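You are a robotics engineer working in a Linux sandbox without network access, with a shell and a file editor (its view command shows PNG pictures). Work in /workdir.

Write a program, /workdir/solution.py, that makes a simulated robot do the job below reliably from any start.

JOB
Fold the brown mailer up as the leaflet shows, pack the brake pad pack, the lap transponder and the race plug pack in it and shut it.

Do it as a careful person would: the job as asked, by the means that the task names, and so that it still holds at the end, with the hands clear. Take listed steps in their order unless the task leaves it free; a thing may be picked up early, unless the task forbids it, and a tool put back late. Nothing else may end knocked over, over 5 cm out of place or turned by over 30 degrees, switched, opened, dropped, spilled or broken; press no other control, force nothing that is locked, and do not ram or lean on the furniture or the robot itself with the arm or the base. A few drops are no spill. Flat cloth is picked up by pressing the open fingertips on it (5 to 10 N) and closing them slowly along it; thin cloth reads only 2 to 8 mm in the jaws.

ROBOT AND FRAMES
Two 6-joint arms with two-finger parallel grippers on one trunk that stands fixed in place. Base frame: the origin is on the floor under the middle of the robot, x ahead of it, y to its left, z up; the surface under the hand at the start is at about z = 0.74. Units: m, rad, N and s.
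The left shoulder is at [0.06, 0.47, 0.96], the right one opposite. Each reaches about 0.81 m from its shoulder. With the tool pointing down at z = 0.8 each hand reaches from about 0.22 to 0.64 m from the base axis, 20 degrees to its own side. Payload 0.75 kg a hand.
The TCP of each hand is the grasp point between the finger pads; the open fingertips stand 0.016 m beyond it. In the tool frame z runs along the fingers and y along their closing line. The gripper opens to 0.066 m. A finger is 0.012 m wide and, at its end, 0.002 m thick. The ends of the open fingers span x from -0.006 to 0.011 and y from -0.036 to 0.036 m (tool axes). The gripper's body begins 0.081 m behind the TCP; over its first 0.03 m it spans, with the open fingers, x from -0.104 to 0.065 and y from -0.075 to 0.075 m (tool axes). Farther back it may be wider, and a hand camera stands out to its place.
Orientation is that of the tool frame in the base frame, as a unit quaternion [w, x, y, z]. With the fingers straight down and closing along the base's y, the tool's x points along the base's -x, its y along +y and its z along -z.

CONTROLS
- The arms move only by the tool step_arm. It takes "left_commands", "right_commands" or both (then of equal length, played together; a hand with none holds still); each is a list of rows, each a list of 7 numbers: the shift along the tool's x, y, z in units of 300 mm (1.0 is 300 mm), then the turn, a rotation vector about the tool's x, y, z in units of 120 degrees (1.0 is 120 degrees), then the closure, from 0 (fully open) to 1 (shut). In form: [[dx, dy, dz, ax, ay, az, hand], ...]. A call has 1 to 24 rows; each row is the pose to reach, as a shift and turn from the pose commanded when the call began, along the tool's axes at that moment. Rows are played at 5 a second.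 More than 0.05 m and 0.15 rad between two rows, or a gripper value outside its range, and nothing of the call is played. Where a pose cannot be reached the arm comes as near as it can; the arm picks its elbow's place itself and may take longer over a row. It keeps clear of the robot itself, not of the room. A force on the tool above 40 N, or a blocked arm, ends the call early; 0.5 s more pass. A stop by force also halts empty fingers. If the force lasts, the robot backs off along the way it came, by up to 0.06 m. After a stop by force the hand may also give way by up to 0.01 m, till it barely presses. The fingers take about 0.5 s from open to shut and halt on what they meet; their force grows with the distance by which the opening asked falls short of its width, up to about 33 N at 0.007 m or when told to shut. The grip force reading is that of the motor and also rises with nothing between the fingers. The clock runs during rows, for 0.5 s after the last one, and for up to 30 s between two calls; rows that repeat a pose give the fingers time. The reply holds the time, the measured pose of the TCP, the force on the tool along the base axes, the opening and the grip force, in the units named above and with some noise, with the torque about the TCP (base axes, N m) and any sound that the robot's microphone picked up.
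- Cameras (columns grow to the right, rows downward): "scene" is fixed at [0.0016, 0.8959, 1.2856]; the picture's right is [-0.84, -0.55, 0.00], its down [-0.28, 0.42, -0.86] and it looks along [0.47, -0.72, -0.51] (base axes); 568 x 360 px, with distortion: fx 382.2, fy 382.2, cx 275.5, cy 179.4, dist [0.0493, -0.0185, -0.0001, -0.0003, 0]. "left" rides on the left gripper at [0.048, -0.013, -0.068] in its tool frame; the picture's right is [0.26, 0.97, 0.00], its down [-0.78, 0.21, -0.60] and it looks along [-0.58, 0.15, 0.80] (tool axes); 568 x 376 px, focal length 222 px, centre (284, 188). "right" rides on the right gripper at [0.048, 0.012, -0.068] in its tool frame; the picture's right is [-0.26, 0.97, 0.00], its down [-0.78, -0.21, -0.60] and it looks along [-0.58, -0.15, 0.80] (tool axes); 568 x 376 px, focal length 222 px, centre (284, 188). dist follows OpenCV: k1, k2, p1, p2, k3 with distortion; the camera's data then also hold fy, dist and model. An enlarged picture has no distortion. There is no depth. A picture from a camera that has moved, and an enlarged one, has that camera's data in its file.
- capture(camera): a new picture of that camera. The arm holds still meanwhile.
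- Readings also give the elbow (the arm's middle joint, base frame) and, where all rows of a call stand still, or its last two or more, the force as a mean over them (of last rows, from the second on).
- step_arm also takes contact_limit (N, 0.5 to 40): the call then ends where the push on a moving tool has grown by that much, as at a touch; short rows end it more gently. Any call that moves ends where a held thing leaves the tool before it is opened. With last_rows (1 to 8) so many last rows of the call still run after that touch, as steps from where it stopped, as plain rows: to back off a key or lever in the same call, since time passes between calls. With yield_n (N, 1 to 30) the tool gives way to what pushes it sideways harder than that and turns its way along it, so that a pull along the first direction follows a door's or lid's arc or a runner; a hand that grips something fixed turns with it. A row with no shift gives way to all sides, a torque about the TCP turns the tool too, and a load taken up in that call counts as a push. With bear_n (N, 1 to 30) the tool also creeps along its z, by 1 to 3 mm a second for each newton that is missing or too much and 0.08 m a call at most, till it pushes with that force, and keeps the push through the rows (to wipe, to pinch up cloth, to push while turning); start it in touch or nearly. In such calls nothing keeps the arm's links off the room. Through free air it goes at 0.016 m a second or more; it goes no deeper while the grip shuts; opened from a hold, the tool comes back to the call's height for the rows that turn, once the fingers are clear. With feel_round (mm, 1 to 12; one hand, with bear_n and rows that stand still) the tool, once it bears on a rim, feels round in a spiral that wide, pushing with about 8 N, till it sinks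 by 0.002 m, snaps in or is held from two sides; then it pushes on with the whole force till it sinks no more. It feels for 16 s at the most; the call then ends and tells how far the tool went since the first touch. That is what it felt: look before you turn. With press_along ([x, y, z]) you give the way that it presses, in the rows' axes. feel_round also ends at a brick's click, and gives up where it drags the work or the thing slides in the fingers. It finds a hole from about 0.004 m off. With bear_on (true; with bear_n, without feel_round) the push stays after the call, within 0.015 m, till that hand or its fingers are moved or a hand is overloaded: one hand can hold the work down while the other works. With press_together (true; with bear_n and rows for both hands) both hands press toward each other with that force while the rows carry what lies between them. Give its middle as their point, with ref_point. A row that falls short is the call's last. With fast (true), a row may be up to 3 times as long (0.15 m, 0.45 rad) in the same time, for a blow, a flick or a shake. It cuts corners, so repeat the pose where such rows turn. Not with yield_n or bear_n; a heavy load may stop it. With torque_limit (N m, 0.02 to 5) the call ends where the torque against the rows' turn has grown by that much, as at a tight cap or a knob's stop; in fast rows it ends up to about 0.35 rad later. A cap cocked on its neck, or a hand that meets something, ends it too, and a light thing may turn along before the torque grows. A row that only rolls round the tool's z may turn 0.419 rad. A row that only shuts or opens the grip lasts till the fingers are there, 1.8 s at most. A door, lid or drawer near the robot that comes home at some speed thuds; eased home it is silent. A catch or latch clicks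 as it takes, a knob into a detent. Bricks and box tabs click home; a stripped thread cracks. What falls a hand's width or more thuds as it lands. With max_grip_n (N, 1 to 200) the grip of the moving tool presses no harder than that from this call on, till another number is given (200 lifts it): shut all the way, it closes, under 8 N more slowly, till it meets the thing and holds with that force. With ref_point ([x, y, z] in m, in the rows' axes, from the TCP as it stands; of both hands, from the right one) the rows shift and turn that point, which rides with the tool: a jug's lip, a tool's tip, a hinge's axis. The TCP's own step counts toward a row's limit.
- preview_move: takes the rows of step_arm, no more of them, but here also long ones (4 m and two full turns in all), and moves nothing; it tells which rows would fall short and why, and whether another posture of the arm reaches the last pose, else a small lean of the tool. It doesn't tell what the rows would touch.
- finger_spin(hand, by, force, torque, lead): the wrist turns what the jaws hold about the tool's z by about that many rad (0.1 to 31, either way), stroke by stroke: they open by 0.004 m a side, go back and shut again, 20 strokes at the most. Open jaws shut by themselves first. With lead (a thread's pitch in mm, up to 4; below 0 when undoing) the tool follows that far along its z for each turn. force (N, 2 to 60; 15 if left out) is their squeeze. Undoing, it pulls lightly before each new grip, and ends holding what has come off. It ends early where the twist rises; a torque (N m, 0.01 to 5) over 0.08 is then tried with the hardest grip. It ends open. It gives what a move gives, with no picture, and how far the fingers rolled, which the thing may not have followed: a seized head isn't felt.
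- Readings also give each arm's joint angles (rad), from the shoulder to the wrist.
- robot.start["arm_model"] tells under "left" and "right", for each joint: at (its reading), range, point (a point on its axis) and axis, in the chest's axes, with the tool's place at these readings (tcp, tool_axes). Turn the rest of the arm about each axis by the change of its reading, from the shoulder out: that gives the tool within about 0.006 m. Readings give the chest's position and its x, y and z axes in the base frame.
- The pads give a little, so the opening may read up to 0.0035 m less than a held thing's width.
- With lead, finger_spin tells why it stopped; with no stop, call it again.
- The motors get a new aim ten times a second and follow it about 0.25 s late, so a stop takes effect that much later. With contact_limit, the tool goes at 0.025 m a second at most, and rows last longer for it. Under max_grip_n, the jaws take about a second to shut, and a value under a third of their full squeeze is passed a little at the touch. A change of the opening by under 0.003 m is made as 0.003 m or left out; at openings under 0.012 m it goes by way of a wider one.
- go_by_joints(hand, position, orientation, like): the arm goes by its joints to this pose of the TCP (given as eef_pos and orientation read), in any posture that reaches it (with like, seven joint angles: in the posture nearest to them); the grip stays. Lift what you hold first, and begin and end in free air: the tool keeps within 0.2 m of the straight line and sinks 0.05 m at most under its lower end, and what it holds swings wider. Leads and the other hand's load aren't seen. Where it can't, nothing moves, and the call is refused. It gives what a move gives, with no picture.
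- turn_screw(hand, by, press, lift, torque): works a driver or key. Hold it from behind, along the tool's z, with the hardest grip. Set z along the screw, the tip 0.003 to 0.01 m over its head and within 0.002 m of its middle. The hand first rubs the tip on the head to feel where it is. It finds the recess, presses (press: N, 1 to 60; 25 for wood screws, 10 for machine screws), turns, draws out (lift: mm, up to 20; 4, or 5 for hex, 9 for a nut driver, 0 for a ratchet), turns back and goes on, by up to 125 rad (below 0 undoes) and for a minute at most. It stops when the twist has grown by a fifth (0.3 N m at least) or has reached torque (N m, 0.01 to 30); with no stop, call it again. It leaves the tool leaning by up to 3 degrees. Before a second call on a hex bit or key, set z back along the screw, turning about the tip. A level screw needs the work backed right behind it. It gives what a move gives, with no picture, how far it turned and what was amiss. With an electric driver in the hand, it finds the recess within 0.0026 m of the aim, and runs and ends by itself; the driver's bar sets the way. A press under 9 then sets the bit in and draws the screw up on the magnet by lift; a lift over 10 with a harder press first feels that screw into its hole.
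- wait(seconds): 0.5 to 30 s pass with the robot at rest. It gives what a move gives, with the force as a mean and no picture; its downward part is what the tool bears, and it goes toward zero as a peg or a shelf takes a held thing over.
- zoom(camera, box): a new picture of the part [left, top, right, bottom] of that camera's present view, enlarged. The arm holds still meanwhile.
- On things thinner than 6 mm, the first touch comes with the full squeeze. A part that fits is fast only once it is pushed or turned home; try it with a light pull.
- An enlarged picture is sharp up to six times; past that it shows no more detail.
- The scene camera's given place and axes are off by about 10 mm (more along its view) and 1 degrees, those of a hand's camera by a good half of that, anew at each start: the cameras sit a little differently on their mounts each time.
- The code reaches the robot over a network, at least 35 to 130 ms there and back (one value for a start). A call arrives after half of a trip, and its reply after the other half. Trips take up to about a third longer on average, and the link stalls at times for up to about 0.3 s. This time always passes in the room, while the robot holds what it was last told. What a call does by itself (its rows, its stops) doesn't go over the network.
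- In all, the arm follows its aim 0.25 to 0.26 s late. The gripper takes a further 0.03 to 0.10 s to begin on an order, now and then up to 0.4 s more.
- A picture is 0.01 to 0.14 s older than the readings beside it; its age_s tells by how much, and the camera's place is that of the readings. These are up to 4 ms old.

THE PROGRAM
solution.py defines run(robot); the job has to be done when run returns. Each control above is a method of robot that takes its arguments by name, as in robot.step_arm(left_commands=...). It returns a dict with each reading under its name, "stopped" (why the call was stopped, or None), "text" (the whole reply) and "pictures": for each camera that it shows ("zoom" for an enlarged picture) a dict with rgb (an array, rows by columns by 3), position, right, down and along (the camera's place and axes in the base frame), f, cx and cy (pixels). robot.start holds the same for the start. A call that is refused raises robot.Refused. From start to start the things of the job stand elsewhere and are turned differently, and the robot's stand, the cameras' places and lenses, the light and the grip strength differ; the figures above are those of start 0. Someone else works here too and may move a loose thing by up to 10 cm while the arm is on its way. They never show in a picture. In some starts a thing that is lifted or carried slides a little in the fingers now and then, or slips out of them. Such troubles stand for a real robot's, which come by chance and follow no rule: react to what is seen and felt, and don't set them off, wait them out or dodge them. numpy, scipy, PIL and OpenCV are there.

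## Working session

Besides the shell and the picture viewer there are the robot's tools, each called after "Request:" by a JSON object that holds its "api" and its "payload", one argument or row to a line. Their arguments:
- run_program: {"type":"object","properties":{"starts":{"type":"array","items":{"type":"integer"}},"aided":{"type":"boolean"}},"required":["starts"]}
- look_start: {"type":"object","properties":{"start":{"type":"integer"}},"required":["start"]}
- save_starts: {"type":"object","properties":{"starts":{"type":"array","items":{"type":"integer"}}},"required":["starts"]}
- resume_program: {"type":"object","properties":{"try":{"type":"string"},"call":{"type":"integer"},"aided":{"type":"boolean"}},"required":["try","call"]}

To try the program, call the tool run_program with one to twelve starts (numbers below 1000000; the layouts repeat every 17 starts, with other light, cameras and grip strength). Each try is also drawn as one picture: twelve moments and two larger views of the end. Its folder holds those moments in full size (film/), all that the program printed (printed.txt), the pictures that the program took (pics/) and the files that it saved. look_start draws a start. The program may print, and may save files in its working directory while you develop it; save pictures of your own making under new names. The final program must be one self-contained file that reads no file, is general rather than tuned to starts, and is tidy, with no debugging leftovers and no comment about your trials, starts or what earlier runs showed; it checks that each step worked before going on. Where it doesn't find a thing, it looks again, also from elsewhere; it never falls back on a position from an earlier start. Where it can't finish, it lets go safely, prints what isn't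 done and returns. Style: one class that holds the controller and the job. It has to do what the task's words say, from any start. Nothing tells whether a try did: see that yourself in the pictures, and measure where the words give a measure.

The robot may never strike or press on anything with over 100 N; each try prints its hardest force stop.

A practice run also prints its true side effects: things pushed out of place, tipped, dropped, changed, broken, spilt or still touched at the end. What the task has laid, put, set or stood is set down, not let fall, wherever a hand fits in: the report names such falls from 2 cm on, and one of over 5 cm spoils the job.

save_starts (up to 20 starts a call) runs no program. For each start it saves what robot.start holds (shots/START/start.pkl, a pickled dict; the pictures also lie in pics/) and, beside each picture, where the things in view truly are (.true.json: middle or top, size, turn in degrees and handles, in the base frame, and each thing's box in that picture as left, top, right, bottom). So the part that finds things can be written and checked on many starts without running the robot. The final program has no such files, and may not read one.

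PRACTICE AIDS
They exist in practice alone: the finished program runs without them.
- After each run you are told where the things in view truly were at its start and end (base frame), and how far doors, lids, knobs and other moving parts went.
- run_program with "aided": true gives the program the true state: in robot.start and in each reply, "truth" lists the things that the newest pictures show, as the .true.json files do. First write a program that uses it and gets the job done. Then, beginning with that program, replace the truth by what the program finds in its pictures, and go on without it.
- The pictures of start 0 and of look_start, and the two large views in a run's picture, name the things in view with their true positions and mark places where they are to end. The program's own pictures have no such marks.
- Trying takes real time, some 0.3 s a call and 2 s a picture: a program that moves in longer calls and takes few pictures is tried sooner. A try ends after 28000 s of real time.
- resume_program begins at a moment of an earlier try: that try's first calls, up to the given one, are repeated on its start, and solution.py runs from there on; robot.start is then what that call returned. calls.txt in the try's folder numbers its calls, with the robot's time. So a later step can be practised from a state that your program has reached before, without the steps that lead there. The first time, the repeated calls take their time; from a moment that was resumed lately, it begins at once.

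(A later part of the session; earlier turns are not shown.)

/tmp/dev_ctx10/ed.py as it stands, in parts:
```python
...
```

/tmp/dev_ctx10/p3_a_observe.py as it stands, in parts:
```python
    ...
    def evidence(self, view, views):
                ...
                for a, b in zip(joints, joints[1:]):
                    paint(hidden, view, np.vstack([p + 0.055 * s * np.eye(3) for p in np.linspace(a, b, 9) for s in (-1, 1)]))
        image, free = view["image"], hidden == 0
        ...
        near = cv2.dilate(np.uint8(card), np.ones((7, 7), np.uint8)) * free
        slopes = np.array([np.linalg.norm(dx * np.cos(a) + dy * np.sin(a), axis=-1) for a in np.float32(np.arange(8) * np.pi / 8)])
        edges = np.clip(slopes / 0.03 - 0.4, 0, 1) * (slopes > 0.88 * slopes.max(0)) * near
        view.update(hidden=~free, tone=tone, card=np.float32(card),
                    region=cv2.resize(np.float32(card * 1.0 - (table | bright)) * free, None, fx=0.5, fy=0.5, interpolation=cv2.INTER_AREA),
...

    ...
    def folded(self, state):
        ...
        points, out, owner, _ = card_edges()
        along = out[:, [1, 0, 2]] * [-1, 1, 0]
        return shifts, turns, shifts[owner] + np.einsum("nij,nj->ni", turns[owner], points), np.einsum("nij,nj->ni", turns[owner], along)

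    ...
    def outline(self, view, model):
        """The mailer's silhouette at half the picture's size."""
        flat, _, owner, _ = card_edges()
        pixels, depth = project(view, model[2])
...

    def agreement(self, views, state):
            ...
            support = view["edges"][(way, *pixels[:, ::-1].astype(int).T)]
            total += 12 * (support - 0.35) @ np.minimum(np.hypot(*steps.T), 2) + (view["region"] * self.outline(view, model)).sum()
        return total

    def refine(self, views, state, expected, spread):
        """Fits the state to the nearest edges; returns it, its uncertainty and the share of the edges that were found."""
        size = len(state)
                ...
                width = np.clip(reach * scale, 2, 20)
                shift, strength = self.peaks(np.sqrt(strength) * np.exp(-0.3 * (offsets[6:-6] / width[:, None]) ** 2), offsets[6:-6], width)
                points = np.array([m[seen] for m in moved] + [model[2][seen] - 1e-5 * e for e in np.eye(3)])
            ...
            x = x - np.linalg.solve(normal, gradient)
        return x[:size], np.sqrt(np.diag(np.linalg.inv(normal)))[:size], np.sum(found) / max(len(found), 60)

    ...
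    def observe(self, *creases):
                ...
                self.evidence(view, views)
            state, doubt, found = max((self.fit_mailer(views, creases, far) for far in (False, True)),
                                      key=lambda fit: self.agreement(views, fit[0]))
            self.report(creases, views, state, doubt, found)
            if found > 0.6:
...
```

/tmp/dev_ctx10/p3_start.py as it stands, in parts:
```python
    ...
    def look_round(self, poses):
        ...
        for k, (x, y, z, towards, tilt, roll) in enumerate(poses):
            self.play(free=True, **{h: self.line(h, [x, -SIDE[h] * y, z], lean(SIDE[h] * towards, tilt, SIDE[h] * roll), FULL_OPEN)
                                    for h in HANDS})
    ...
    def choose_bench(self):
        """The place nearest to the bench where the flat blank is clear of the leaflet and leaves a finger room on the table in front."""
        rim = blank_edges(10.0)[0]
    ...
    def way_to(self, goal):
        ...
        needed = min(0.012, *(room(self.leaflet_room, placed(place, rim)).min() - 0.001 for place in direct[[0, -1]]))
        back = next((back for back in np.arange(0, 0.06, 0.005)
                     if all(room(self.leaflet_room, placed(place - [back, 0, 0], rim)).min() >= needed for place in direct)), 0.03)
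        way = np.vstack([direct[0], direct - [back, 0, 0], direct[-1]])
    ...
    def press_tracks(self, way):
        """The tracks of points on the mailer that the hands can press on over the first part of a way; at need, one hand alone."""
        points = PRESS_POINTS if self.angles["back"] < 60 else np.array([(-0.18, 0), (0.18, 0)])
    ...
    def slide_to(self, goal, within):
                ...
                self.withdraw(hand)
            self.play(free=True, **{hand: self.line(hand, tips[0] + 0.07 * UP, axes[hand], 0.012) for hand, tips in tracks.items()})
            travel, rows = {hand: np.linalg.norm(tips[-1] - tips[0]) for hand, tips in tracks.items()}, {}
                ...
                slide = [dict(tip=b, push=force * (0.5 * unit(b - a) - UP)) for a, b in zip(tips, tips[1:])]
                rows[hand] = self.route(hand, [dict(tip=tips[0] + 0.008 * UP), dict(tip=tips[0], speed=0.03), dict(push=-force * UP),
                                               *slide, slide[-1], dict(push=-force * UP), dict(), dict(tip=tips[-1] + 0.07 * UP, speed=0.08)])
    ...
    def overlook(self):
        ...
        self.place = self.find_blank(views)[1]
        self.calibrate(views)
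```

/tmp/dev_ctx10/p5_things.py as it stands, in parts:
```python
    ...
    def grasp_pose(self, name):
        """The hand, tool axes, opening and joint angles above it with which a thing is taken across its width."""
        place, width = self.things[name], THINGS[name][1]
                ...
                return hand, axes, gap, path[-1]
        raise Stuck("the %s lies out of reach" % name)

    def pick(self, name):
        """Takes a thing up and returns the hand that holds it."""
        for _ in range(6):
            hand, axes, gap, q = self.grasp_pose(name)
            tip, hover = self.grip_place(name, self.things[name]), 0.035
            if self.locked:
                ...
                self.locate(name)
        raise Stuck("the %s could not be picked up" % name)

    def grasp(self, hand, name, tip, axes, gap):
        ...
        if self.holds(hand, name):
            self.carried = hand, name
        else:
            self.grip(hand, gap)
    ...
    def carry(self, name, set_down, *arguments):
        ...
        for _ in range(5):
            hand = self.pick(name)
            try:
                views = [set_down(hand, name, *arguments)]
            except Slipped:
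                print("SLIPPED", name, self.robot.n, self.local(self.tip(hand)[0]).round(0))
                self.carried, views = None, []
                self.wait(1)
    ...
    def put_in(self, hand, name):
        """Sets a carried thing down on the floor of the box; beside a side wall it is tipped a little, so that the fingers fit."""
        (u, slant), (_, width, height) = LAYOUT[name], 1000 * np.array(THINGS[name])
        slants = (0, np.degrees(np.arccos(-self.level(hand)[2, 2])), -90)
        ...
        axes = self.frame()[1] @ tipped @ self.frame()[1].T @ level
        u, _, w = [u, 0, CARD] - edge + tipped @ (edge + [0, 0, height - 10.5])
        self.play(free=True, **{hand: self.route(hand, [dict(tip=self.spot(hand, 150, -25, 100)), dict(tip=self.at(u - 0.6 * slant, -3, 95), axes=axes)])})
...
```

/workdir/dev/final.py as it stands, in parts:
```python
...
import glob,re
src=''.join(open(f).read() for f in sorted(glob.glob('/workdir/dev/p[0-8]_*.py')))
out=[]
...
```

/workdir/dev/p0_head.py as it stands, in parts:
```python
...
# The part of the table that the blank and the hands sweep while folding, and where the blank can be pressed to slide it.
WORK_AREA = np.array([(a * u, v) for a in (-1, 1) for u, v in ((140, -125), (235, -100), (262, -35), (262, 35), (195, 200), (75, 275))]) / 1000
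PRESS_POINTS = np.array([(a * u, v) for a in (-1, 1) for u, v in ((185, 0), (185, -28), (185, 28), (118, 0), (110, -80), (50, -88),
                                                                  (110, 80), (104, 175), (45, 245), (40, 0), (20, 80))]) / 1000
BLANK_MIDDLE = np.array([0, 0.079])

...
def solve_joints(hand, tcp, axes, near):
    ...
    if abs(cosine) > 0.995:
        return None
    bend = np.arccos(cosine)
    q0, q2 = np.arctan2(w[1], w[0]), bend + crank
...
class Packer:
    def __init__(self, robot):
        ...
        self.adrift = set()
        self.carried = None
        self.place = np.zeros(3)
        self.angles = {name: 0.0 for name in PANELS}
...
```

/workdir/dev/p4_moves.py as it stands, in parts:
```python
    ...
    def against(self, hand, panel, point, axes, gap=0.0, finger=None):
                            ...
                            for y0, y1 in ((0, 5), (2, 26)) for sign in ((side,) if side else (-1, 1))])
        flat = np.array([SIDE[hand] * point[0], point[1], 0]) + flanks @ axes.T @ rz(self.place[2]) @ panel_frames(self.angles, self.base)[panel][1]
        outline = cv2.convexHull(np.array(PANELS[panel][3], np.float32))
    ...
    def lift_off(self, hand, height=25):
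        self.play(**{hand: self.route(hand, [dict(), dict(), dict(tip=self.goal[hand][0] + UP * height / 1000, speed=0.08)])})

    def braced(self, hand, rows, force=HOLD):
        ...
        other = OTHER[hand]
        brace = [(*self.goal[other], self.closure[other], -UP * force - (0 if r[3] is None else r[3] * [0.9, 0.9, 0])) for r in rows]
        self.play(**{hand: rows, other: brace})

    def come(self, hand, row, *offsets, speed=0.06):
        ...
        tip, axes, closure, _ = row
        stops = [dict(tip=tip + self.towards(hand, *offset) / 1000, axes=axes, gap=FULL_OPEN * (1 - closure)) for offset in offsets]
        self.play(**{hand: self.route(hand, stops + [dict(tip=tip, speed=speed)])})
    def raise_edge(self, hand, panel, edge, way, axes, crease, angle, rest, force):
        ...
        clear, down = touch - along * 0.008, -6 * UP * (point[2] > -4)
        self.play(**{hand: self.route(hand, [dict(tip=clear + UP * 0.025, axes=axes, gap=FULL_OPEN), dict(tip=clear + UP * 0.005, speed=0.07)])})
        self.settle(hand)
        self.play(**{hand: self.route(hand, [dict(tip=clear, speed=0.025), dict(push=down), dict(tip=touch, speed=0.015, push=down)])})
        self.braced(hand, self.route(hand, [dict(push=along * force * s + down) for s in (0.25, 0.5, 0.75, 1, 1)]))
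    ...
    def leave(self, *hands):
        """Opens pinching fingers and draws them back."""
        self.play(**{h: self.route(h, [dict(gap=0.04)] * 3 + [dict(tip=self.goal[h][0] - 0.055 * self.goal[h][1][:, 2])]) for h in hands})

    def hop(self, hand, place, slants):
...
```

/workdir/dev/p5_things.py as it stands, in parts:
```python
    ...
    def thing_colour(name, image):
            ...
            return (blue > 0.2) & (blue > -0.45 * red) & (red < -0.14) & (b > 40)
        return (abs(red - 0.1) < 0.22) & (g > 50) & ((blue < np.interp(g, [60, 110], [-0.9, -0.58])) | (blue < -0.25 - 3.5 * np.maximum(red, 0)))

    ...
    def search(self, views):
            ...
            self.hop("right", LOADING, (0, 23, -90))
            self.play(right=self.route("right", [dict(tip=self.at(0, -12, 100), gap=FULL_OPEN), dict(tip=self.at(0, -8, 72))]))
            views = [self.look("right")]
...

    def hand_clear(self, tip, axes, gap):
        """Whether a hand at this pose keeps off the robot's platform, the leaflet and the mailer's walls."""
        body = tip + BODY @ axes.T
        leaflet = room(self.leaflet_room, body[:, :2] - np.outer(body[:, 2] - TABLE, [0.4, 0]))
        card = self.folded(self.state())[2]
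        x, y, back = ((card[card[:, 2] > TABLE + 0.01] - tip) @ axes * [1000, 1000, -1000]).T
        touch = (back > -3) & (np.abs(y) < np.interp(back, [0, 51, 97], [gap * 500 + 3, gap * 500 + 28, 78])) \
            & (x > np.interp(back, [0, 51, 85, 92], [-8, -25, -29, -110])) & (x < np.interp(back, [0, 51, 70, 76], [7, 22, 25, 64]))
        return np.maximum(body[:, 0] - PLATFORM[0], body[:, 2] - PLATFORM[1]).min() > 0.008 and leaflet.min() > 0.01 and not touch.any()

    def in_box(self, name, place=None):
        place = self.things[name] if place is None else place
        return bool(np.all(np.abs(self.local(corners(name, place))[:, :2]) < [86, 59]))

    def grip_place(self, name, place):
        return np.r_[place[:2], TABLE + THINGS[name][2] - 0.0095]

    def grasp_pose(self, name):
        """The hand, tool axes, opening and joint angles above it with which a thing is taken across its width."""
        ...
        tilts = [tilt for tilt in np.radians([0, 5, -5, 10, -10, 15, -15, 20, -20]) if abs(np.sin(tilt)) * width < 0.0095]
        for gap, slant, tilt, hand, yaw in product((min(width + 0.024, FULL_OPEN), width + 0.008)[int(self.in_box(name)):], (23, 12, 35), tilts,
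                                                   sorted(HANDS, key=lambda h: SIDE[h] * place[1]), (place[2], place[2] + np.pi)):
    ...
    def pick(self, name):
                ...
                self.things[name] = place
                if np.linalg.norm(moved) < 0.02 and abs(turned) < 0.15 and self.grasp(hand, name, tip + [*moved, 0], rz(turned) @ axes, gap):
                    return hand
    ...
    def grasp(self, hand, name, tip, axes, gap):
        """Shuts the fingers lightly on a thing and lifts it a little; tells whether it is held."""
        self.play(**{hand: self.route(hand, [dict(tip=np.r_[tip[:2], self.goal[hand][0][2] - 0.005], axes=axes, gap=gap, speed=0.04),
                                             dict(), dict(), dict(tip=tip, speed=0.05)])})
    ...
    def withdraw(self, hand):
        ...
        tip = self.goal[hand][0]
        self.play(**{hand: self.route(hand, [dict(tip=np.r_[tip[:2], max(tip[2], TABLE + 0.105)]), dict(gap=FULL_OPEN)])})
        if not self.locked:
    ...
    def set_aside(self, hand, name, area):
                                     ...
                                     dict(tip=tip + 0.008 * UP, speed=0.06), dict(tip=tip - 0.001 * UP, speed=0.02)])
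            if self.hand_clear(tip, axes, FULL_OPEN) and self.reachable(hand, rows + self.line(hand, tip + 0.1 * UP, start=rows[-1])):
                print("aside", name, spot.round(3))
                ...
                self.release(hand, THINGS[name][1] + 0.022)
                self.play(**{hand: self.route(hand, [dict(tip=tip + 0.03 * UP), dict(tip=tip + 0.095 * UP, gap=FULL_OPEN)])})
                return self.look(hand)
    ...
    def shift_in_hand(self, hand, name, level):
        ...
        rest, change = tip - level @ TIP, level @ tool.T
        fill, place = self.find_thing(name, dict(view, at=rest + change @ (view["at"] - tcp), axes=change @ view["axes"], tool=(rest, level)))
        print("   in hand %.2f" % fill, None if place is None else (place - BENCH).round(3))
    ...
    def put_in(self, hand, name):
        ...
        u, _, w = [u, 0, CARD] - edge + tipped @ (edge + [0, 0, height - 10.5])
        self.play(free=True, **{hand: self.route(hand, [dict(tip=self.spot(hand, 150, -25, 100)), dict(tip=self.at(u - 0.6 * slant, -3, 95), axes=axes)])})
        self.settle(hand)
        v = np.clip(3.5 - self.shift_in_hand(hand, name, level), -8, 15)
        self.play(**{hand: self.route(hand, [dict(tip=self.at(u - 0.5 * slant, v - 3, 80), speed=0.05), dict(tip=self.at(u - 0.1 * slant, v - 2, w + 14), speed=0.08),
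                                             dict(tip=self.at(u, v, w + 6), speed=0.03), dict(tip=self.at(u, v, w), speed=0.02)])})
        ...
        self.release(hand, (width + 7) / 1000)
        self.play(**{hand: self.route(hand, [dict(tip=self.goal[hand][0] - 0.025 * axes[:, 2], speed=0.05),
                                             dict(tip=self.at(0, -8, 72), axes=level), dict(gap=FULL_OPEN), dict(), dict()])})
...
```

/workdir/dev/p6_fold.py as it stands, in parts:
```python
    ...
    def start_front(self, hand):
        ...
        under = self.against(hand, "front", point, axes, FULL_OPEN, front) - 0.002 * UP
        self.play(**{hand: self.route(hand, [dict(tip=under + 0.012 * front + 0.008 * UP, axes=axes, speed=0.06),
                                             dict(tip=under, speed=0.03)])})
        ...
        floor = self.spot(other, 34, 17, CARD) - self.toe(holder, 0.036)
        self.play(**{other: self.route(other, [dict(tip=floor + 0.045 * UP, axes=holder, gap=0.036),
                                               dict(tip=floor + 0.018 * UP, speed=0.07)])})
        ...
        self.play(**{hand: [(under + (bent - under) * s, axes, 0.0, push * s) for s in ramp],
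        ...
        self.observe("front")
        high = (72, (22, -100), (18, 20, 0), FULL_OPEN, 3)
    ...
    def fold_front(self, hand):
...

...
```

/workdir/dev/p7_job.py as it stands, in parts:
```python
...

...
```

```bash
cd /workdir && python3 - <<'E'
import re
exec(open('/workdir/dev/ed.py').read())
def stmt(p,start,new):
    """replace the (possibly multi-line) statement that begins with `start` by `new` (given without the first indent)"""
    p='/workdir/dev/'+p; s=open(p).read(); assert s.count(start)==1,(p,start,s.count(start)); i=s.index(start); d=0; j=i
    while True:
        c=s[j]; d+= (c in '([{')-(c in ')]}')
        if c=='\n' and d==0: break
        j+=1
    ind=s[s.rfind('\n',0,i)+1:i]; assert not ind.strip(),(start,ind)
    open(p,'w').write(s[:i]+new.replace('\n','\n'+ind)+s[j:])
P='self.play(**{hand: self.route(hand, '
f='p4_moves.py'
stmt(f,P+'[dict(), dict(), dict(tip=self.goal','self.follow(hand, dict(), dict(), dict(tip=self.goal[hand][0] + UP * height / 1000, speed=0.08))')
stmt(f,'stops = [dict(tip=tip + self.towards(hand, *offset)','gap = FULL_OPEN * (1 - closure)\nstops = [dict(tip=tip + self.towards(hand, *offset) / 1000, axes=axes, gap=gap) for offset in offsets]')
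stmt(f,P+'stops + ','self.follow(hand, *stops, dict(tip=tip, speed=speed))')
stmt(f,P+'[dict(tip=clear + UP','self.follow(hand, dict(tip=clear + UP * 0.025, axes=axes, gap=FULL_OPEN), dict(tip=clear + UP * 0.005, speed=0.07))')
stmt(f,P+'[dict(tip=clear, speed','self.follow(hand, dict(tip=clear, speed=0.025), dict(push=down), dict(tip=touch, speed=0.015, push=down))')
stmt(f,'flat = np.array([SIDE[hand] * point[0]','panel_axes = rz(self.place[2]) @ panel_frames(self.angles, self.base)[panel][1]\nflat = np.array([SIDE[hand] * point[0], point[1], 0]) + flanks @ axes.T @ panel_axes')
stmt(f,'brace = [(*self.goal[other]','pushes = [-UP * force - (0 if row[3] is None else row[3] * [0.9, 0.9, 0]) for row in rows]')
stmt(f,'self.play(**{hand: rows, other: brace})','self.play(**{hand: rows, other: [(*self.goal[other], self.closure[other], push) for push in pushes]})')
stmt(f,'self.play(**{h: self.route(h, [dict(gap=0.04)]','''self.play(**{h: self.route(h, [dict(gap=0.04)] * 3 + [dict(tip=self.goal[h][0] - 0.055 * self.goal[h][1][:, 2])])
             for h in hands})''')
f='p5_things.py'
stmt(f,'return (abs(red - 0.1)','yellow = (blue < np.interp(g, [60, 110], [-0.9, -0.58])) | (blue < -0.25 - 3.5 * np.maximum(red, 0))\nreturn yellow & (abs(red - 0.1) < 0.22) & (g > 50)')
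stmt(f,'self.play(right=self.route','self.follow("right", dict(tip=self.at(0, -12, 100), gap=FULL_OPEN), dict(tip=self.at(0, -8, 72)))')
stmt(f,P+'[dict(tip=np.r_[tip[:2], self.goal','''self.follow(hand, dict(tip=np.r_[tip[:2], self.goal[hand][0][2] - 0.005], axes=axes, gap=gap, speed=0.04),
            dict(), dict(), dict(tip=tip, speed=0.05))''')
stmt(f,P+'[dict(tip=np.r_[tip[:2], max(','self.follow(hand, dict(tip=np.r_[tip[:2], max(tip[2], TABLE + 0.105)]), dict(gap=FULL_OPEN))')
stmt(f,P+'[dict(tip=tip + 0.03 * UP)','self.follow(hand, dict(tip=tip + 0.03 * UP), dict(tip=tip + 0.095 * UP, gap=FULL_OPEN))')
stmt(f,'self.play(free=True, **{hand: self.route(hand, [dict(tip=self.spot(hand, 150','self.follow(hand, dict(tip=self.spot(hand, 150, -25, 100)), dict(tip=self.at(u - 0.6 * slant, -3, 95), axes=axes),\n            free=True)')
stmt(f,P+'[dict(tip=self.at(u - 0.5','''self.follow(hand, dict(tip=self.at(u - 0.5 * slant, v - 3, 80), speed=0.05),
            dict(tip=self.at(u - 0.1 * slant, v - 2, w + 14), speed=0.08),
            dict(tip=self.at(u, v, w + 6), speed=0.03), dict(tip=self.at(u, v, w), speed=0.02))''')
stmt(f,P+'[dict(tip=self.goal[hand][0] - 0.025','''self.follow(hand, dict(tip=self.goal[hand][0] - 0.025 * axes[:, 2], speed=0.05),
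            dict(tip=self.at(0, -8, 72), axes=level), dict(gap=FULL_OPEN), dict(), dict())''')
stmt(f,'fill, place = self.find_thing(name, dict(view','''as_on_table = dict(view, at=rest + change @ (view["at"] - tcp), axes=change @ view["axes"], tool=(rest, level))
fill, place = self.find_thing(name, as_on_table)''')
stmt(f,'if self.hand_clear(tip, axes, FULL_OPEN) and self.reachable','''away = self.line(hand, tip + 0.1 * UP, start=rows[-1])
if self.hand_clear(tip, axes, FULL_OPEN) and self.reachable(hand, rows + away):''')
f='p6_fold.py'
stmt(f,P+'[dict(tip=under + 0.012','self.follow(hand, dict(tip=under + 0.012 * front + 0.008 * UP, axes=axes, speed=0.06), dict(tip=under, speed=0.03))')
stmt(f,'self.play(**{other: self.route(other, [dict(tip=floor','self.follow(other, dict(tip=floor + 0.045 * UP, axes=holder, gap=0.036), dict(tip=floor + 0.018 * UP, speed=0.07))')
sub(f,'-UP * 28 * s) for s in ramp]})','-UP * 28 * s)\n                             for s in ramp]})')
stmt(f,'stops = [(32, (22, -101)','''stops = [(32, (22, -101), (12, 21, 0), FULL_OPEN, 0), (70, point, (16, 25, 2), 0.06, 4),
         (100, point, (16, 31, 12), 0.04, 4.5), (125, point, (16, 35, 18), 0.028, 5),
         (152, point, (16, 38, 23), 0.018, 5)]''')
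sub(f,'axes, *rest) for tip, axes, *rest in rows]','axes, *rest)\n                for tip, axes, *rest in rows]')
sub(f,'(45, -10, 0), 0, 1), (140','(45, -10, 0), 0, 1),\n                         (140')
stmt(f,P+'[dict(tip=self.goal[hand][0] + self.towards(hand, 0.06, 0, 0.04','''self.follow(hand, dict(tip=self.goal[hand][0] + self.towards(hand, 0.06, 0, 0.04)),
            dict(tip=self.spot(hand, *ASIDE), gap=FULL_OPEN))''')
stmt(f,'rows = self.sweep(hand, hand + " wing", wall','''stops = [(now - 9, (112, 176), (55, 0, 0), 0, 0), (88.5 - 0.55 * self.angles["lid"], (112, 176), (55, 0, 0), 0, 0.3)]
rows = self.sweep(hand, hand + " wing", wall, stops, step=2)''')
stmt(f,P+'[dict(tip=self.spot(hand, 222','''self.follow(hand, dict(tip=self.spot(hand, 222, -6, 25) - toe, axes=axes),
            dict(tip=self.spot(hand, 220, -6, 6) - toe, speed=0.06),
            dict(tip=self.spot(hand, 219, -6, 2) - toe, speed=0.025),
            dict(tip=self.spot(hand, 203, -6, 2) - toe, speed=0.03, push=-2 * out))''')
stmt(f,'rows = self.sweep(hand, inner, creases, [(now - [8','''stops = [(now - [8, 0, 0], (197, -6), (43, 0, 0), 0, 0), ((45, 6, 18), (192, -6), (48, 0, 0), 0, 1.4),
         ((90, 8, 20), (190, -6), (38, 8, -22), 0, 1.6), over]
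rows = self.sweep(hand, inner, creases, stops)''')
stmt(f,'self.play(**{other: self.route(other, [dict(tip=self.spot(other, 50','''self.follow(other, dict(tip=self.spot(other, 50, -12, 72), axes=self.tool(other, 32, 12, -70)),
            dict(tip=self.spot(other, 120, -30, 100)))''')
stmt(f,'self.play(squeeze=200, **{hand: self.route(hand, [dict(tip=self.spot','''self.follow(hand, *(dict(tip=self.spot(hand, 89.5 - max(gap, 8) / 2, -6, 28), axes=upright, gap=gap / 1000)
                    for gap in (26, 20, 14, 0, 0, 0, 0)[2 * (attempt > 0):]), squeeze=200)''')
stmt(f,P+'[dict(axes=self.tool(hand, tilt','self.follow(hand, *(dict(axes=self.tool(hand, tilt, 12, -90), push=-8 * UP) for tilt in (5, 8, 11, 11)))')
stmt(f,P+'[dict(axes=upright @','''self.follow(hand, *(dict(axes=upright @ turn(swing * s), push=-(7 + 2 * attempt) * UP)
                    for s in (0, 0.2, 0.4, 0.6, 0.8, 1, 1, 1)))''')
stmt(f,P+'[dict(axes=self.tool(hand, -8','self.follow(hand, dict(axes=self.tool(hand, -8, 12, -90), gap=0.013), dict(), dict())')
stmt(f,P+'[dict(axes=self.tool(hand, -6','self.follow(hand, dict(axes=self.tool(hand, -6, 12, -90)), dict(gap=0.03), dict(), dict())')
stmt(f,'self.play(**{other: self.route(other, [dict(tip=self.spot(other, 60','self.follow(other, dict(tip=self.spot(other, 60, -35, 110), axes=holder, gap=0), dict(tip=self.spot(other, 42, -24, 60)))')
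stmt(f,P+'[on_wall(0.07, gap','self.follow(hand, on_wall(0.07, gap=0.034), on_wall(0, speed=0.07), *[dict(gap=0)] * 4)')
stmt(f,P+'[on_wall(0, spe','self.follow(hand, *[on_wall(0, speed=0.03)] * 4, *[dict(gap=0.034)] * 3, on_wall(0.07))')
stmt(f,P+'[dict(), dict(tip=np.r_','''self.follow(hand, dict(), dict(tip=np.r_[self.goal[hand][0][:2], TABLE + 0.185]),
            dict(tip=self.spot(hand, 30, -15, 190), axes=self.tool(hand, 22, -14, 0), gap=FULL_OPEN))''')
f='p0_head.py'
stmt(f,'WORK_AREA = ','''WORK_AREA = np.array([(a * u, v) for a in (-1, 1)
                      for u, v in ((140, -125), (235, -100), (262, -35), (262, 35), (195, 200), (75, 275))]) / 1000''')
stmt(f,'PRESS_POINTS = ','''PRESS_POINTS = np.array([(a * u, v) for a in (-1, 1)
                         for u, v in ((185, 0), (185, -28), (185, 28), (118, 0), (110, -80), (50, -88),
                                      (110, 80), (104, 175), (45, 245), (40, 0), (20, 80))]) / 1000''')
f='p3_a_observe.py'
stmt(f,'paint(hidden, view, np.vstack([p + 0.055','link = [p + 0.055 * s * np.eye(3) for p in np.linspace(a, b, 9) for s in (-1, 1)]\npaint(hidden, view, np.vstack(link))') if False else None
stmt(f,'slopes = np.array([np.linalg.norm(dx','ways = np.float32(np.arange(8) * np.pi / 8)\nslopes = np.array([np.linalg.norm(dx * np.cos(a) + dy * np.sin(a), axis=-1) for a in ways])')
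stmt(f,'view.update(hidden=~free','''region = np.float32(card * 1.0 - (table | bright)) * free
view.update(hidden=~free, tone=tone, card=np.float32(card),
            region=cv2.resize(region, None, fx=0.5, fy=0.5, interpolation=cv2.INTER_AREA),
            edges=np.array([cv2.GaussianBlur(cv2.dilate(e, np.ones((4, 4), np.uint8)), (0, 0), 1.5) for e in edges]))''')
stmt(f,'along = out[:, [1, 0, 2]]','points, along = np.einsum("nij,knj->kni", turns[owner], [points, out[:, [1, 0, 2]] * [-1, 1, 0]])')
stmt(f,'return shifts, turns, shifts[owner]','return shifts, turns, shifts[owner] + points, along')
stmt(f,'total += 12 * (support','total += 12 * (support - 0.35) @ np.minimum(np.hypot(*steps.T), 2)\ntotal += (view["region"] * self.outline(view, model)).sum()')
stmt(f,'shift, strength = self.peaks(np.sqrt','nearness = np.exp(-0.3 * (offsets[6:-6] / width[:, None]) ** 2)\nshift, strength = self.peaks(np.sqrt(strength) * nearness, offsets[6:-6], width)')
stmt(f,'flat, _, owner, _ = card_edges()','owner = card_edges()[2]')
stmt(f,'return x[:size], np.sqrt(np.diag','return x[:size], np.sum(found) / max(len(found), 60)')
sub(f,'returns it, its uncertainty and the share','returns it and the share')
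stmt(f,'state, doubt, found = max(','''state, found = max((self.fit_mailer(views, creases, far) for far in (False, True)),
                   key=lambda fit: self.agreement(views, fit[0]))''')
sub(f,'state, doubt, found)','state, found)'); sub('p9_dev.py','views, x, sd, q):','views, x, q):'); sub('t_obs.py','x,sd,q=s.fit_mailer(V,cr)','x,q=s.fit_mailer(V,cr); sd=0*x')
f='p3_start.py'
stmt(f,'self.play(free=True, **{h: self.line(h, [x, -SIDE','''axes = {h: lean(SIDE[h] * towards, tilt, SIDE[h] * roll) for h in HANDS}
self.play(free=True, **{h: self.line(h, [x, -SIDE[h] * y, z], axes[h], FULL_OPEN) for h in HANDS})''')
sub(f,'"""The place nearest to the bench where the flat blank is clear of the leaflet and leaves a finger room on the table in front."""','"""The place nearest to the bench where the flat blank is clear of the leaflet and leaves room for a finger in front."""')
stmt(f,'back = next((back for back in','''back = next((back for back in np.arange(0, 0.06, 0.005)
             if all(room(self.leaflet_room, placed(p - [back, 0, 0], rim)).min() >= needed for p in direct)), 0.03)''')
sub(f,'"""The tracks of points on the mailer that the hands can press on over the first part of a way; at need, one hand alone."""','"""The tracks of points on the mailer that the hands, or at need one hand, can press on over the first part of a way."""')
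stmt(f,'self.play(free=True, **{hand: self.line(hand, tips[0]','self.play(free=True, **{h: self.line(h, tips[0] + 0.07 * UP, axes[h], 0.012) for h, tips in tracks.items()})')
stmt(f,'rows[hand] = self.route(hand, [dict(tip=tips[0] + 0.008','''down = [dict(tip=tips[0] + 0.008 * UP), dict(tip=tips[0], speed=0.03), dict(push=-force * UP)]
up = [dict(push=-force * UP), dict(), dict(tip=tips[-1] + 0.07 * UP, speed=0.08)]
rows[hand] = self.route(hand, down + slide + slide[-1:] + up)''')
f='p7_job.py'
sub(f,'''            with suppress(self.robot.Refused):
                self.robot.step_arm(**{hand + "_commands": [[*map(float, up * s), 0, 0, 0, closure] for s in np.clip(np.arange(-3, 7) * 0.03, 0, 1)]})''','''            rows = [[*map(float, up * s), 0, 0, 0, closure] for s in np.clip(np.arange(-3, 7) * 0.03, 0, 1)]
            with suppress(self.robot.Refused):
                self.robot.step_arm(**{hand + "_commands": rows})''')
stmt(f,'steps = [("laying the blank out"','''steps = [("laying the blank out", self.lay_out), ("the front and back walls", self.fold_walls),
         ("the ears", self.fold_all_ears), ("the side walls", self.fold_sides),
         *(("packing the " + name, partial(self.pack, name)) for name in THINGS),
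         ("the lid's wings", self.fold_wings), ("shutting the lid", self.shut)]''')
sub(f,'_, axes, gap, q = self.grasp_pose','_, axes, _, q = self.grasp_pose')
# things
f='p5_things.py'
method(f,'hand_clear','''
    def hand_clear(self, tip, axes, gap):
        """Whether a hand at this pose keeps off the robot's platform, the leaflet and the mailer's walls."""
        body = tip + BODY @ axes.T
        platform = np.maximum(body[:, 0] - PLATFORM[0], body[:, 2] - PLATFORM[1])
        leaflet = room(self.leaflet_room, body[:, :2] - np.outer(body[:, 2] - TABLE, [0.4, 0]))
        card = self.folded(self.state())[2]
        x, y, back = ((card[card[:, 2] > TABLE + 0.01] - tip) @ axes * [1000, 1000, -1000]).T
        touch = ((back > -3) & (np.abs(y) < gap * 500 + np.interp(back, [0, 51, 97], [3, 28, 78]))
                 & (x > np.interp(back, [0, 51, 85, 92], [-8, -25, -29, -110]))
                 & (x < np.interp(back, [0, 51, 70, 76], [7, 22, 25, 64])))
        return platform.min() > 0.008 and leaflet.min() > 0.01 and not touch.any()

    def ground(self, name, points):
        """The height of the tallest other thing that lies under any of these points."""
        return max((THINGS[other][2] for other, place in self.things.items() if other != name
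                    and (2 * np.abs((points[:, :2] - place[:2]) @ rz(place[2])[:2, :2]) < THINGS[other][:2]).all(1).any()), default=0)
''')
stmt(f,'for gap, slant, tilt, hand, yaw in product(','''gaps = (min(width + 0.024, FULL_OPEN), width + 0.008)[int(self.in_box(name)):]
gaps = [gap for gap in gaps if not self.ground(name, placed(place, [(0, -gap / 2), (0, gap / 2)]))]
hands = sorted(HANDS, key=lambda hand: SIDE[hand] * place[1])
for gap, slant, tilt, hand, yaw in product(gaps, (23, 12, 35), tilts, hands, (place[2], place[2] + np.pi)):''')
stmt(f,'if np.linalg.norm(moved) < 0.02 and abs(turned)','''near = np.linalg.norm(moved) < 0.02 and abs(turned) < 0.15
if near and self.grasp(hand, name, tip + [*moved, 0], rz(turned) @ axes, gap):''')
E
python3 dev/final.py && python3 dev/lint.py; awk 'length>130{print FNR": "$0}' solution.py; wc solution.py
```

```text
bad call hold 1590
bad call come 1625
bad call hold 1884
unused __init__
unused run
1356:                     and (2 * np.abs((points[:, :2] - place[:2]) @ rz(place[2])[:2, :2]) < THINGS[other][:2]).all(1).any()), default=0)
1518:         """Sets a carried thing down on the floor of the box; beside a side wall it is tipped a little, so that the fingers fit."""
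1758:         self.play(**{hand: self.sweep(hand, inner, creases, [over, stops[0]]) + self.sweep(hand, inner, creases, stops[:2], -out)})
  2018  13918 113310 solution.py
```

```bash
cd /workdir && python3 - <<'E'
import pickle,glob,numpy as np
for d in sorted(glob.glob('data/0[56]*_*')):
    last={}; out=[]
    for f in sorted(glob.glob(d+'/o*.pkl')):
        o=pickle.load(open(f,'rb')); t=o['truth']
        for n in ('brake pad pack','lap transponder','race plug pack'):
            if n in t:
                c=np.array(t[n]['centre'])
                if n in last and np.linalg.norm(c-last[n][0])>.006 and abs(c[1])>.1: out.append('%s %s@%s->%s@%s(%s)'%(n[:5],last[n][0][:2],last[n][1],c[:2],f[-7:-4],o['label'][:6]))
                last[n]=c,f[-7:-4]
    if out: print(d[5:],*out)
E
grep -n "pick brake" data/06*/log.txt | awk '{print $1}' | cut -d: -f1 | uniq -c | awk '$1>1'
```

```text
057_0 race  [ 0.519 -0.264]@023->[ 0.548 -0.283]@036(pick) lap t [ 0.477 -0.118]@036->[ 0.431 -0.322]@117(survey)
057_1 brake [0.475 0.142]@026->[0.508 0.286]@079(survey)
057_3 brake [0.424 0.207]@023->[0.436 0.318]@070(survey)
057_4 lap t [ 0.344 -0.242]@023->[ 0.351 -0.32 ]@035(pick) race  [ 0.48  -0.172]@046->[ 0.51  -0.279]@092(survey)
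058_0 brake [0.308 0.513]@377->[0.25  0.558]@382(pick)
060_10 brake [0.423 0.289]@024->[0.446 0.322]@039(pick) race  [ 0.397 -0.292]@039->[ 0.404 -0.323]@054(pick) lap t [ 0.517 -0.174]@054->[ 0.529 -0.282]@101(survey) brake [0.446 0.322]@360->[0.493 0.275]@364(pick)
060_13 brake [0.39  0.221]@023->[0.393 0.363]@076(survey)
060_2 brake [0.364 0.303]@023->[0.37  0.364]@077(survey)
060_7 brake [0.426 0.186]@025->[0.495 0.297]@072(survey)
060_8 brake [0.504 0.258]@025->[0.534 0.275]@072(survey)
060_9 brake [0.464 0.287]@023->[0.486 0.3  ]@070(survey)
062_11 lap t [ 0.511 -0.215]@023->[ 0.504 -0.282]@070(survey) brake [0.442 0.347]@328->[0.505 0.291]@332(pick)
062_12 lap t [ 0.403 -0.258]@023->[ 0.409 -0.301]@070(survey)
062_14 brake [0.332 0.324]@023->[0.327 0.361]@064(survey)
062_16 race  [ 0.438 -0.254]@023->[ 0.47  -0.286]@036(pick) lap t [ 0.509 -0.126]@036->[ 0.554 -0.364]@082(survey)
062_6 brake [0.359 0.323]@315->[0.439 0.348]@319(pick)
062_8 brake [0.504 0.258]@024->[0.513 0.296]@071(survey)
063_102 race  [ 0.519 -0.265]@023->[ 0.549 -0.284]@035(pick)
063_103 brake [0.475 0.142]@020->[0.542 0.114]@024(pick) brake [0.542 0.114]@035->[0.546 0.287]@088(survey)
063_104 brake [0.364 0.303]@024->[0.37  0.363]@077(survey)
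063_105 brake [0.424 0.207]@023->[0.436 0.32 ]@070(survey)
063_106 lap t [ 0.344 -0.242]@023->[ 0.35 -0.32]@035(pick) race  [ 0.48  -0.172]@035->[ 0.508 -0.28 ]@081(survey) brake [0.317 0.391]@345->[0.345 0.162]@364(pick)
063_109 brake [0.426 0.186]@023->[0.498 0.298]@070(survey)
063_110 brake [0.504 0.258]@023->[0.515 0.296]@070(survey)
063_111 brake [0.464 0.287]@024->[0.488 0.301]@071(survey) lap t [ 0.386 -0.411]@356->[ 0.387 -0.471]@360(pick) lap t [ 0.387 -0.471]@360->[ 0.387 -0.499]@370(pick)
063_112 race  [ 0.397 -0.292]@023->[ 0.407 -0.323]@036(pick) brake [0.423 0.289]@036->[0.424 0.344]@048(pick) lap t [ 0.517 -0.174]@048->[ 0.528 -0.281]@095(survey)
063_115 brake [0.39  0.221]@023->[0.394 0.362]@070(survey) race  [ 0.388 -0.457]@388->[ 0.325 -0.447]@392(pick)
063_118 race  [ 0.438 -0.254]@023->[ 0.469 -0.284]@035(pick) lap t [ 0.509 -0.126]@035->[ 0.553 -0.364]@075(survey)
065_102 race  [ 0.519 -0.265]@023->[ 0.552 -0.283]@035(pick) lap t [ 0.477 -0.118]@035->[ 0.453 -0.321]@102(survey)
065_107 lap t [ 0.56  -0.348]@343->[ 0.372 -0.304]@361(pick)
065_110 brake [0.504 0.258]@023->[0.515 0.297]@070(survey)
065_113 lap t [ 0.511 -0.215]@023->[ 0.505 -0.285]@070(survey) race  [ 0.331 -0.394]@380->[ 0.306 -0.443]@386(pick)
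065_114 lap t [ 0.403 -0.258]@023->[ 0.409 -0.299]@070(survey)
065_116 brake [0.332 0.324]@032->[0.33  0.359]@044(pick) race  [ 0.297 -0.264]@044->[ 0.285 -0.283]@091(survey)
      3 data/060_10/log.txt
      2 data/060_13/log.txt
      2 data/060_2/log.txt
      2 data/060_7/log.txt
      2 data/060_9/log.txt
      2 data/062_11/log.txt
      2 data/062_14/log.txt
      2 data/062_6/log.txt
      2 data/062_8/log.txt
      3 data/063_103/log.txt
      2 data/063_104/log.txt
      2 data/063_105/log.txt
      2 data/063_106/log.txt
      2 data/063_109/log.txt
      2 data/063_110/log.txt
      2 data/063_111/log.txt
      2 data/063_112/log.txt
      2 data/063_115/log.txt
      2 data/065_110/log.txt
      3 data/065_116/log.txt
```

```bash
cd /workdir && python3 - <<'E'
exec(open('/workdir/dev/ed.py').read())
f='p5_things.py'
method(f,'ground','''
    def ground(self, name, points):
        """The height of the tallest other thing that lies under any of these points."""
        under = [other for other, place in self.things.items()
                 if (2 * np.abs((points - place[:2]) @ rz(place[2])[:2, :2]) < THINGS[other][:2]).all(1).any()]
        return max((THINGS[other][2] for other in under if other != name), default=0)
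''')
method(f,'locate','''
    def best_sight(self, name, views):
        return max((self.find_thing(name, view) for view in views), key=lambda fit: fit[0], default=(0, None))

    def notice_moves(self, views):
        """Takes note of the things that these pictures show to have been moved."""
        for name, before in self.things.items():
            fill, place = self.best_sight(name, views)
            if fill > 0.7 and np.linalg.norm((place - before)[:2]) > 0.02:
                print("NOTICED", name, round(fill, 2), before.round(3), place.round(3))
                self.things[name] = place

    def locate(self, name, views=()):
        """Finds a thing. Inside the box, the walls and the other things hide much of it."""
        for views in self.search(views):
            fill, place = self.best_sight(name, views)
            print("   locate", name, round(fill, 2), None if place is None else place.round(3))
            if fill > 0.6 or (fill > 0.38 and self.locked and self.in_box(name, place)):
                self.things[name] = place
                return
        raise Stuck("the %s was not found" % name)
''')
sub(f,'''        raise Stuck("the %s lies out of reach" % name)
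''','''        return None
''')
sub(f,'is taken across its width."""','is taken across its width, or None."""')
sub(f,'''        """Takes a thing up and returns the hand that holds it."""
        for _ in range(6):
            hand, axes, gap, q = self.grasp_pose(name)
''','''        """Takes a thing up and returns the hand that holds it, or None."""
        for _ in range(3 if self.in_box(name) else 6):
            pose = self.grasp_pose(name)
            if pose is None:
                break
            hand, axes, gap, q = pose
''')
sub(f,'''        raise Stuck("the %s could not be picked up" % name)
''','''        return None
''')
sub(f,'''            hand = self.pick(name)
''','''            hand = self.pick(name)
            if hand is None:
                if self.locked and self.in_box(name):
                    return
                raise Stuck("the %s could not be picked up" % name)
''')
sub(f,'''            self.carried = hand, name
''','''            self.carried, self.taken_from = (hand, name), (tip, axes, self.joints(hand))
''')
sub('p0_head.py','        self.carried = None\n','        self.carried = self.taken_from = None\n')
sub('p7_job.py','''            hand, name = self.carried
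''','''            hand, (tip, axes, q) = self.carried[0], self.taken_from
''')
sub('p7_job.py','''                _, axes, _, q = self.grasp_pose(name)
                tip = self.grip_place(name, self.things[name])
''','')
sub(f,'"""Sets a carried thing down on the floor of the box; beside a side wall it is tipped a little, so that the fingers fit."""','"""Sets a carried thing down in the box; beside a side wall it is tipped a little, so that the fingers fit."""')
sub(f,'(_, width, height) = LAYOUT','(length, width, height) = LAYOUT')
sub(f,'''        u, _, w = [u, 0, CARD] - edge''','''        footprint = [self.at(u + a * (width - 8), b * (length - 8), 0)[:2] for a, b in product(np.linspace(-0.5, 0.5, 5), repeat=2)]
        u, _, w = [u, 0, CARD + 1000 * self.ground(name, np.array(footprint))] - edge''')
sub(f,'''0)[:2] for a, b in product(np''','''0)[:2]
                     for a, b in product(np''')
sub('p6_fold.py','''        self.play(**{hand: self.sweep(hand, inner, creases, [over, stops[0]]) + self.sweep(hand, inner, creases, stops[:2], -out)})
''','''        rows = self.sweep(hand, inner, creases, [over, stops[0]]) + self.sweep(hand, inner, creases, stops[:2], -out)
        self.play(**{hand: rows})
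''')
sub('p3_start.py','''        self.calibrate(views)
''','''        self.calibrate(views)
        self.notice_moves(views)
''')
sub('p7_job.py','self.survey(CLOSE_LOOKS)','self.notice_moves(self.survey(CLOSE_LOOKS))')
sub('p7_job.py','2.5 * within):','2.5 * within) and not self.make_room([self.place]):')
sub('p9_dev.py','"SLIPPED", "AGAIN"','"SLIPPED", "AGAIN", "NOTICED"')
E
python3 dev/final.py && python3 dev/lint.py; awk 'length>130{print FNR": "$0}' solution.py; cat dev/obs.py | head -20
cat > dev/t_notice.py <<'E'
exec(open('/workdir/dev/obs.py').read())
cv2.setNumThreads(1)
def one(f):
    o=pickle.load(open(f,'rb'))
    if o['label']!='survey': return
    o=obs(f); s=Packer(Fake(shot(0))); out=[]
    for n in THINGS:
        if n not in o['truth']: continue
        c=np.array(o['truth'][n]['centre'][:2]); R=[s.find_thing(n,v) for v in o['views']]
        bad=['%d:%.2f/%.0f'%(k,q,np.linalg.norm(p[:2]-c)*1000) for k,(q,p) in enumerate(R) if q>.6 and np.linalg.norm(p[:2]-c)>.017]
        if bad: out.append('%s best %.2f bad %s'%(n[:5],max(q for q,_ in R),bad))
    return out and f[14:]+' '+'; '.join(out)
if __name__=='__main__':
    from multiprocessing import Pool
    for r in Pool(2).imap(one,sorted(glob.glob('/workdir/data/06[235]*/o0*.pkl'))):
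        if r: print(r)
E
time python3 dev/t_notice.py
```

```text
bad call hold 1611
bad call come 1646
bad call hold 1906
unused __init__
unused run
exec(open('/workdir/dev/lib.py').read())
def obs(f):
    o=pickle.load(open(f,'rb'))
    for v in o['views']: v['image']=cv2.imdecode(v['image'],1).astype('f4')
    return o
def key(n): return n.replace(" wall", "").replace("lid wing", "wing").replace(" flap", "")
def truth_state(o):
    d=o['truth']; ang=dict(o['angles']); known=set()
    for n,t in d.items():
        if 'now' in t and key(n) in ang: ang[key(n)]=t['now']; known.add(key(n))
    m=d.get('brown mailer')
    place=np.r_[m['centre'][:2],np.radians(m['yaw'])]+o['gauge'] if m else o['place']
    return place,ang,known,m
def wire(im,view,place,angles,base='floor',col=(0,255,0),k=1):
    F=panel_frames(angles,base); R=rz(place[2]); o=np.r_[place[:2],TABLE]
    for n,(sh,ax) in F.items():
        p=np.c_[np.array(PANELS[n][3],float),np.full(len(PANELS[n][3]),CARD/2)]
        w=o+(sh+p@ax.T)@R.T/1000
        for a,b in zip(w,np.roll(w,-1,0)):
            px,d=project(view,np.linspace(a,b,12))
063_117/o061.pkl brake best 0.90 bad ['7:0.78/17']
063_117/o082.pkl brake best 0.91 bad ['7:0.79/18']
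real	0m25.224s
user	0m41.624s
sys	0m6.347s
```

```bash
cd /workdir && grep -B2 "pick brake" data/065_110/log.txt | tail -3 | cut -c1-100; cat > dev/h3.py <<'E'
DROPS = {BRAKE: 36, TRANSPONDER: 88, PLUG: 25}
_send = Packer.send
def send(self, steps, squeeze=None):
    if self.carried and self.carried[1] in DROPS and self.carried[0] in steps[0]:
        h, name = self.carried
        for k, st in enumerate(steps):
            p = self.local(st[h][0] + st[h][1] @ TIP + self.tip(h)[0] - self.aim[h][0] - self.aim[h][1] @ TIP)
            if abs(p[0]) < DROPS[name] + 10 and abs(p[1]) < 50:
                del DROPS[name]; print("DROP", name, p.round(0))
                _send(self, steps[:k + 1] + [{h: (*st[h][:2], c)} for c in (1, 1, 0, 0, 1, 1, 1, 1, 1, 1, 1)], squeeze)
                raise Slipped()
    return _send(self, steps, squeeze)
Packer.send = send
def run(robot):
    s = resumed(robot); s.first = 4; s.work()
E
N=$(grep -B1 "pick brake" data/065_110/log.txt | grep -o "#[0-9]*" | tail -1 | tr -d '#'); echo $N; python3 dev/build.py dev/h3.py data/065_110/s$N.pkl
```

```text
   sounds 0 ['click', 'click']
[obs t=599 #333] q0.92 moved [ 3. -2.  1.] LFE=97(90) LBE=98(90) LO=90 LT=84(81) LI=96(98) | 
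pick brake pad pack left 0.88 [-0.002 -0.001 -0.007]
333
```

Request:
{"api": "resume_program", "payload": {
  "try": "065_start110",
  "call": 333,
  "aided": true
}}

```text
start 110: the program ran to its end; ended at 690 s after 53 calls; force stops 0; side effects: post pads was dropped, not set down; post timer was dropped, not set down; brake pad pack was let fall 8 cm into its place; lap transponder was let fall 6 cm into its place; picture: runs/067_start110/film.png
truly, at the start (base frame, m): brown mailer middle [0.371, -0.079, 0.741], turned -109.0 degrees; brake pad pack middle [0.504, 0.258, 0.748], turned -168.0 degrees; brown mailer inside top [0.374, -0.08, 0.743], turned -109.0 degrees; lap transponder middle [0.604, -0.308, 0.749], turned -151.0 degrees; race plug pack middle [0.42, -0.351, 0.751], turned 123.0 degrees; brown mailer left front ear middle [0.329, 0.051, 0.741], turned to -0.0 degrees (shut 90.0, open 0.0); brown mailer left outer wall middle [0.409, 0.033, 0.741], turned to -0.0 degrees (shut 90.0, open 0.0); brown mailer left wall top middle [0.42, 0.064, 0.741], turned to 0.0 degrees (shut 90.0, open 0.0); brown mailer front wall middle [0.292, -0.051, 0.741], turned to 0.0 degrees (shut 90.0, open 0.0); brown mailer left inner wall middle [0.431, 0.094, 0.741], turned to 0.0 degrees (shut 90.0, open 0.0); brown mailer left back ear middle [0.484, -0.003, 0.741], turned to 0.0 degrees (shut 90.0, open 0.0); brown mailer back wall middle [0.45, -0.106, 0.741], turned to -0.0 degrees (shut 90.0, open 0.0); brown mailer right back ear middle [0.412, -0.208, 0.741], turned to 0.0 degrees (shut 90.0, open 0.0); brown mailer right lid wing middle [0.495, -0.226, 0.741], turned to 0.0 degrees (shut 90.0, open 0.0); brown mailer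 right front ear middle [0.257, -0.154, 0.741], turned to -0.0 degrees (shut 90.0, open 0.0); brown mailer right outer wall middle [0.332, -0.19, 0.741], turned to -0.0 degrees (shut 90.0, open 0.0)
truly, at the end (base frame, m): brown mailer middle [0.374, -0.005, 0.741], turned -90.0 degrees; brake pad pack middle [0.368, 0.028, 0.751], turned -179.0 degrees; brown mailer inside top [0.378, -0.005, 0.743], turned -90.0 degrees; lap transponder middle [0.363, -0.057, 0.764], turned -178.0 degrees; race plug pack middle [0.42, -0.351, 0.751], turned 123.0 degrees; brown mailer right lid wing middle [0.424, -0.103, 0.853], turned to 0.1 degrees (shut 90.0, open 0.0); brown mailer left lid wing middle [0.424, 0.094, 0.853], turned to 0.2 degrees (shut 90.0, open 0.0); brown mailer tuck flap middle [0.418, -0.005, 0.931], turned to -0.0 degrees (shut 90.0, open 0.0); brown mailer right wall top middle [0.374, -0.09, 0.801], turned to 81.8 degrees (shut 90.0, open 0.0); brown mailer left wall top middle [0.374, 0.08, 0.801], turned to 81.0 degrees (shut 90.0, open 0.0); brown mailer right outer wall middle [0.374, -0.093, 0.771], turned to 89.6 degrees (shut 90.0, open 0.0); brown mailer left outer wall middle [0.374, 0.084, 0.771], turned to 89.6 degrees (shut 90.0, open 0.0); brown mailer right inner wall middle [0.374, -0.086, 0.772], turned to 97.4 degrees (shut 90.0, open 0.0); brown mailer left inner wall middle [0.374, 0.077, 0.773], turned to 98.2 degrees (shut 90.0, open 0.0); brown mailer lid middle [0.424, -0.005, 0.853], turned to 4.6 degrees (shut 90.0, open 0.0); brown mailer front wall middle [0.32, -0.005, 0.771], turned to 89.2 degrees (shut 90.0, open 0.0)
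truly, parts that move: brown mailer left front ear turns from 90 (shut) to 0 (open) degrees: -0 at the start, -38.4 to 159.8 on the way, 89.5 at the end; brown mailer left outer wall turns from 90 (shut) to 0 (open) degrees: -0 at the start, -0 to 90.4 on the way, 89.6 at the end; brown mailer left wall top turns from 90 (shut) to 0 (open) degrees: 0 at the start, -0.4 to 98.1 on the way, 81 at the end; brown mailer front wall turns from 90 (shut) to 0 (open) degrees: 0 at the start, 0 to 149.4 on the way, 89.2 at the end; brown mailer left inner wall turns from 90 (shut) to 0 (open) degrees: 0 at the start, 0 to 106.4 on the way, 98.2 at the end; brown mailer left back ear turns from 90 (shut) to 0 (open) degrees: 0 at the start, -27.8 to 162.8 on the way, 89.5 at the end; brown mailer back wall turns from 90 (shut) to 0 (open) degrees: -0 at the start, -0 to 148.3 on the way, 90.1 at the end; brown mailer right back ear turns from 90 (shut) to 0 (open) degrees: 0 at the start, -27.8 to 159 on the way, 89.5 at the end
SLIPPED brake pad pack 343 [-30.  -4.  98.]
SLIPPED lap transponder 365 [ 80. -12.  98.]
Stopped: the lap transponder could not be picked up. Not done: packing the lap transponder; packing the race plug pack; the lid's wings; shutting the lid.
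```

```bash
cd /workdir && cut -c1-200 runs/067_start110/log.txt
```

```text
pick brake pad pack left 0.89 [-0.002 -0.001 -0.019]
   lifted #340 l [-301.1  138.4   24. ]/[-1.5 -1.4 -3.5] g49.2 F[ 5.  9. -9.]
DROP brake pad pack [-27.  -7.  99.]
SLIPPED brake pad pack 343 [-30.  -4.  98.]
   locate brake pad pack 0.82 [0.365 0.031 0.012]
[obs t=632 #355] q0.90 moved [ 0. -0.  0.] LFE=96(90) LBE=98(90) LT=81 | 
pick lap transponder right 0.81 [-0.001 -0.     0.014]
   lifted #362 r [304.9 226.   22.4]/[ 1.4 -2.7 -6.1] g41.6 F[-3.  8. -7.]
DROP lap transponder [ 76. -10. 100.]
SLIPPED lap transponder 365 [ 80. -12.  98.]
   locate lap transponder 0.14 [ 0.36  -0.048  2.701]
   locate lap transponder 0.26 [ 0.361 -0.063  0.56 ]
   locate lap transponder 0.74 [ 0.367 -0.081  0.05 ]
Traceback (most recent call last):
  File "solution.py", line 2075, in work
    step()
    ~~~~^^
  File "solution.py", line 1585, in pack
    self.until(lambda: self.in_box(name), self.carry, name, self.put_in)
    ~~~~~~~~~~^^^^^^^^^^^^^^^^^^^^^^^^^^^^^^^^^^^^^^^^^^^^^^^^^^^^^^^^^^
  File "solution.py", line 1115, in until
    step(*arguments)
    ~~~~^^^^^^^^^^^^
  File "solution.py", line 1476, in carry
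    raise Stuck("the %s could not be picked up" % name)
<run_path>.Stuck: the lap transponder could not be picked up

Stopped: the lap transponder could not be picked up. Not done: packing the lap transponder; packing the race plug pack; the lid's wings; shutting the lid.
```

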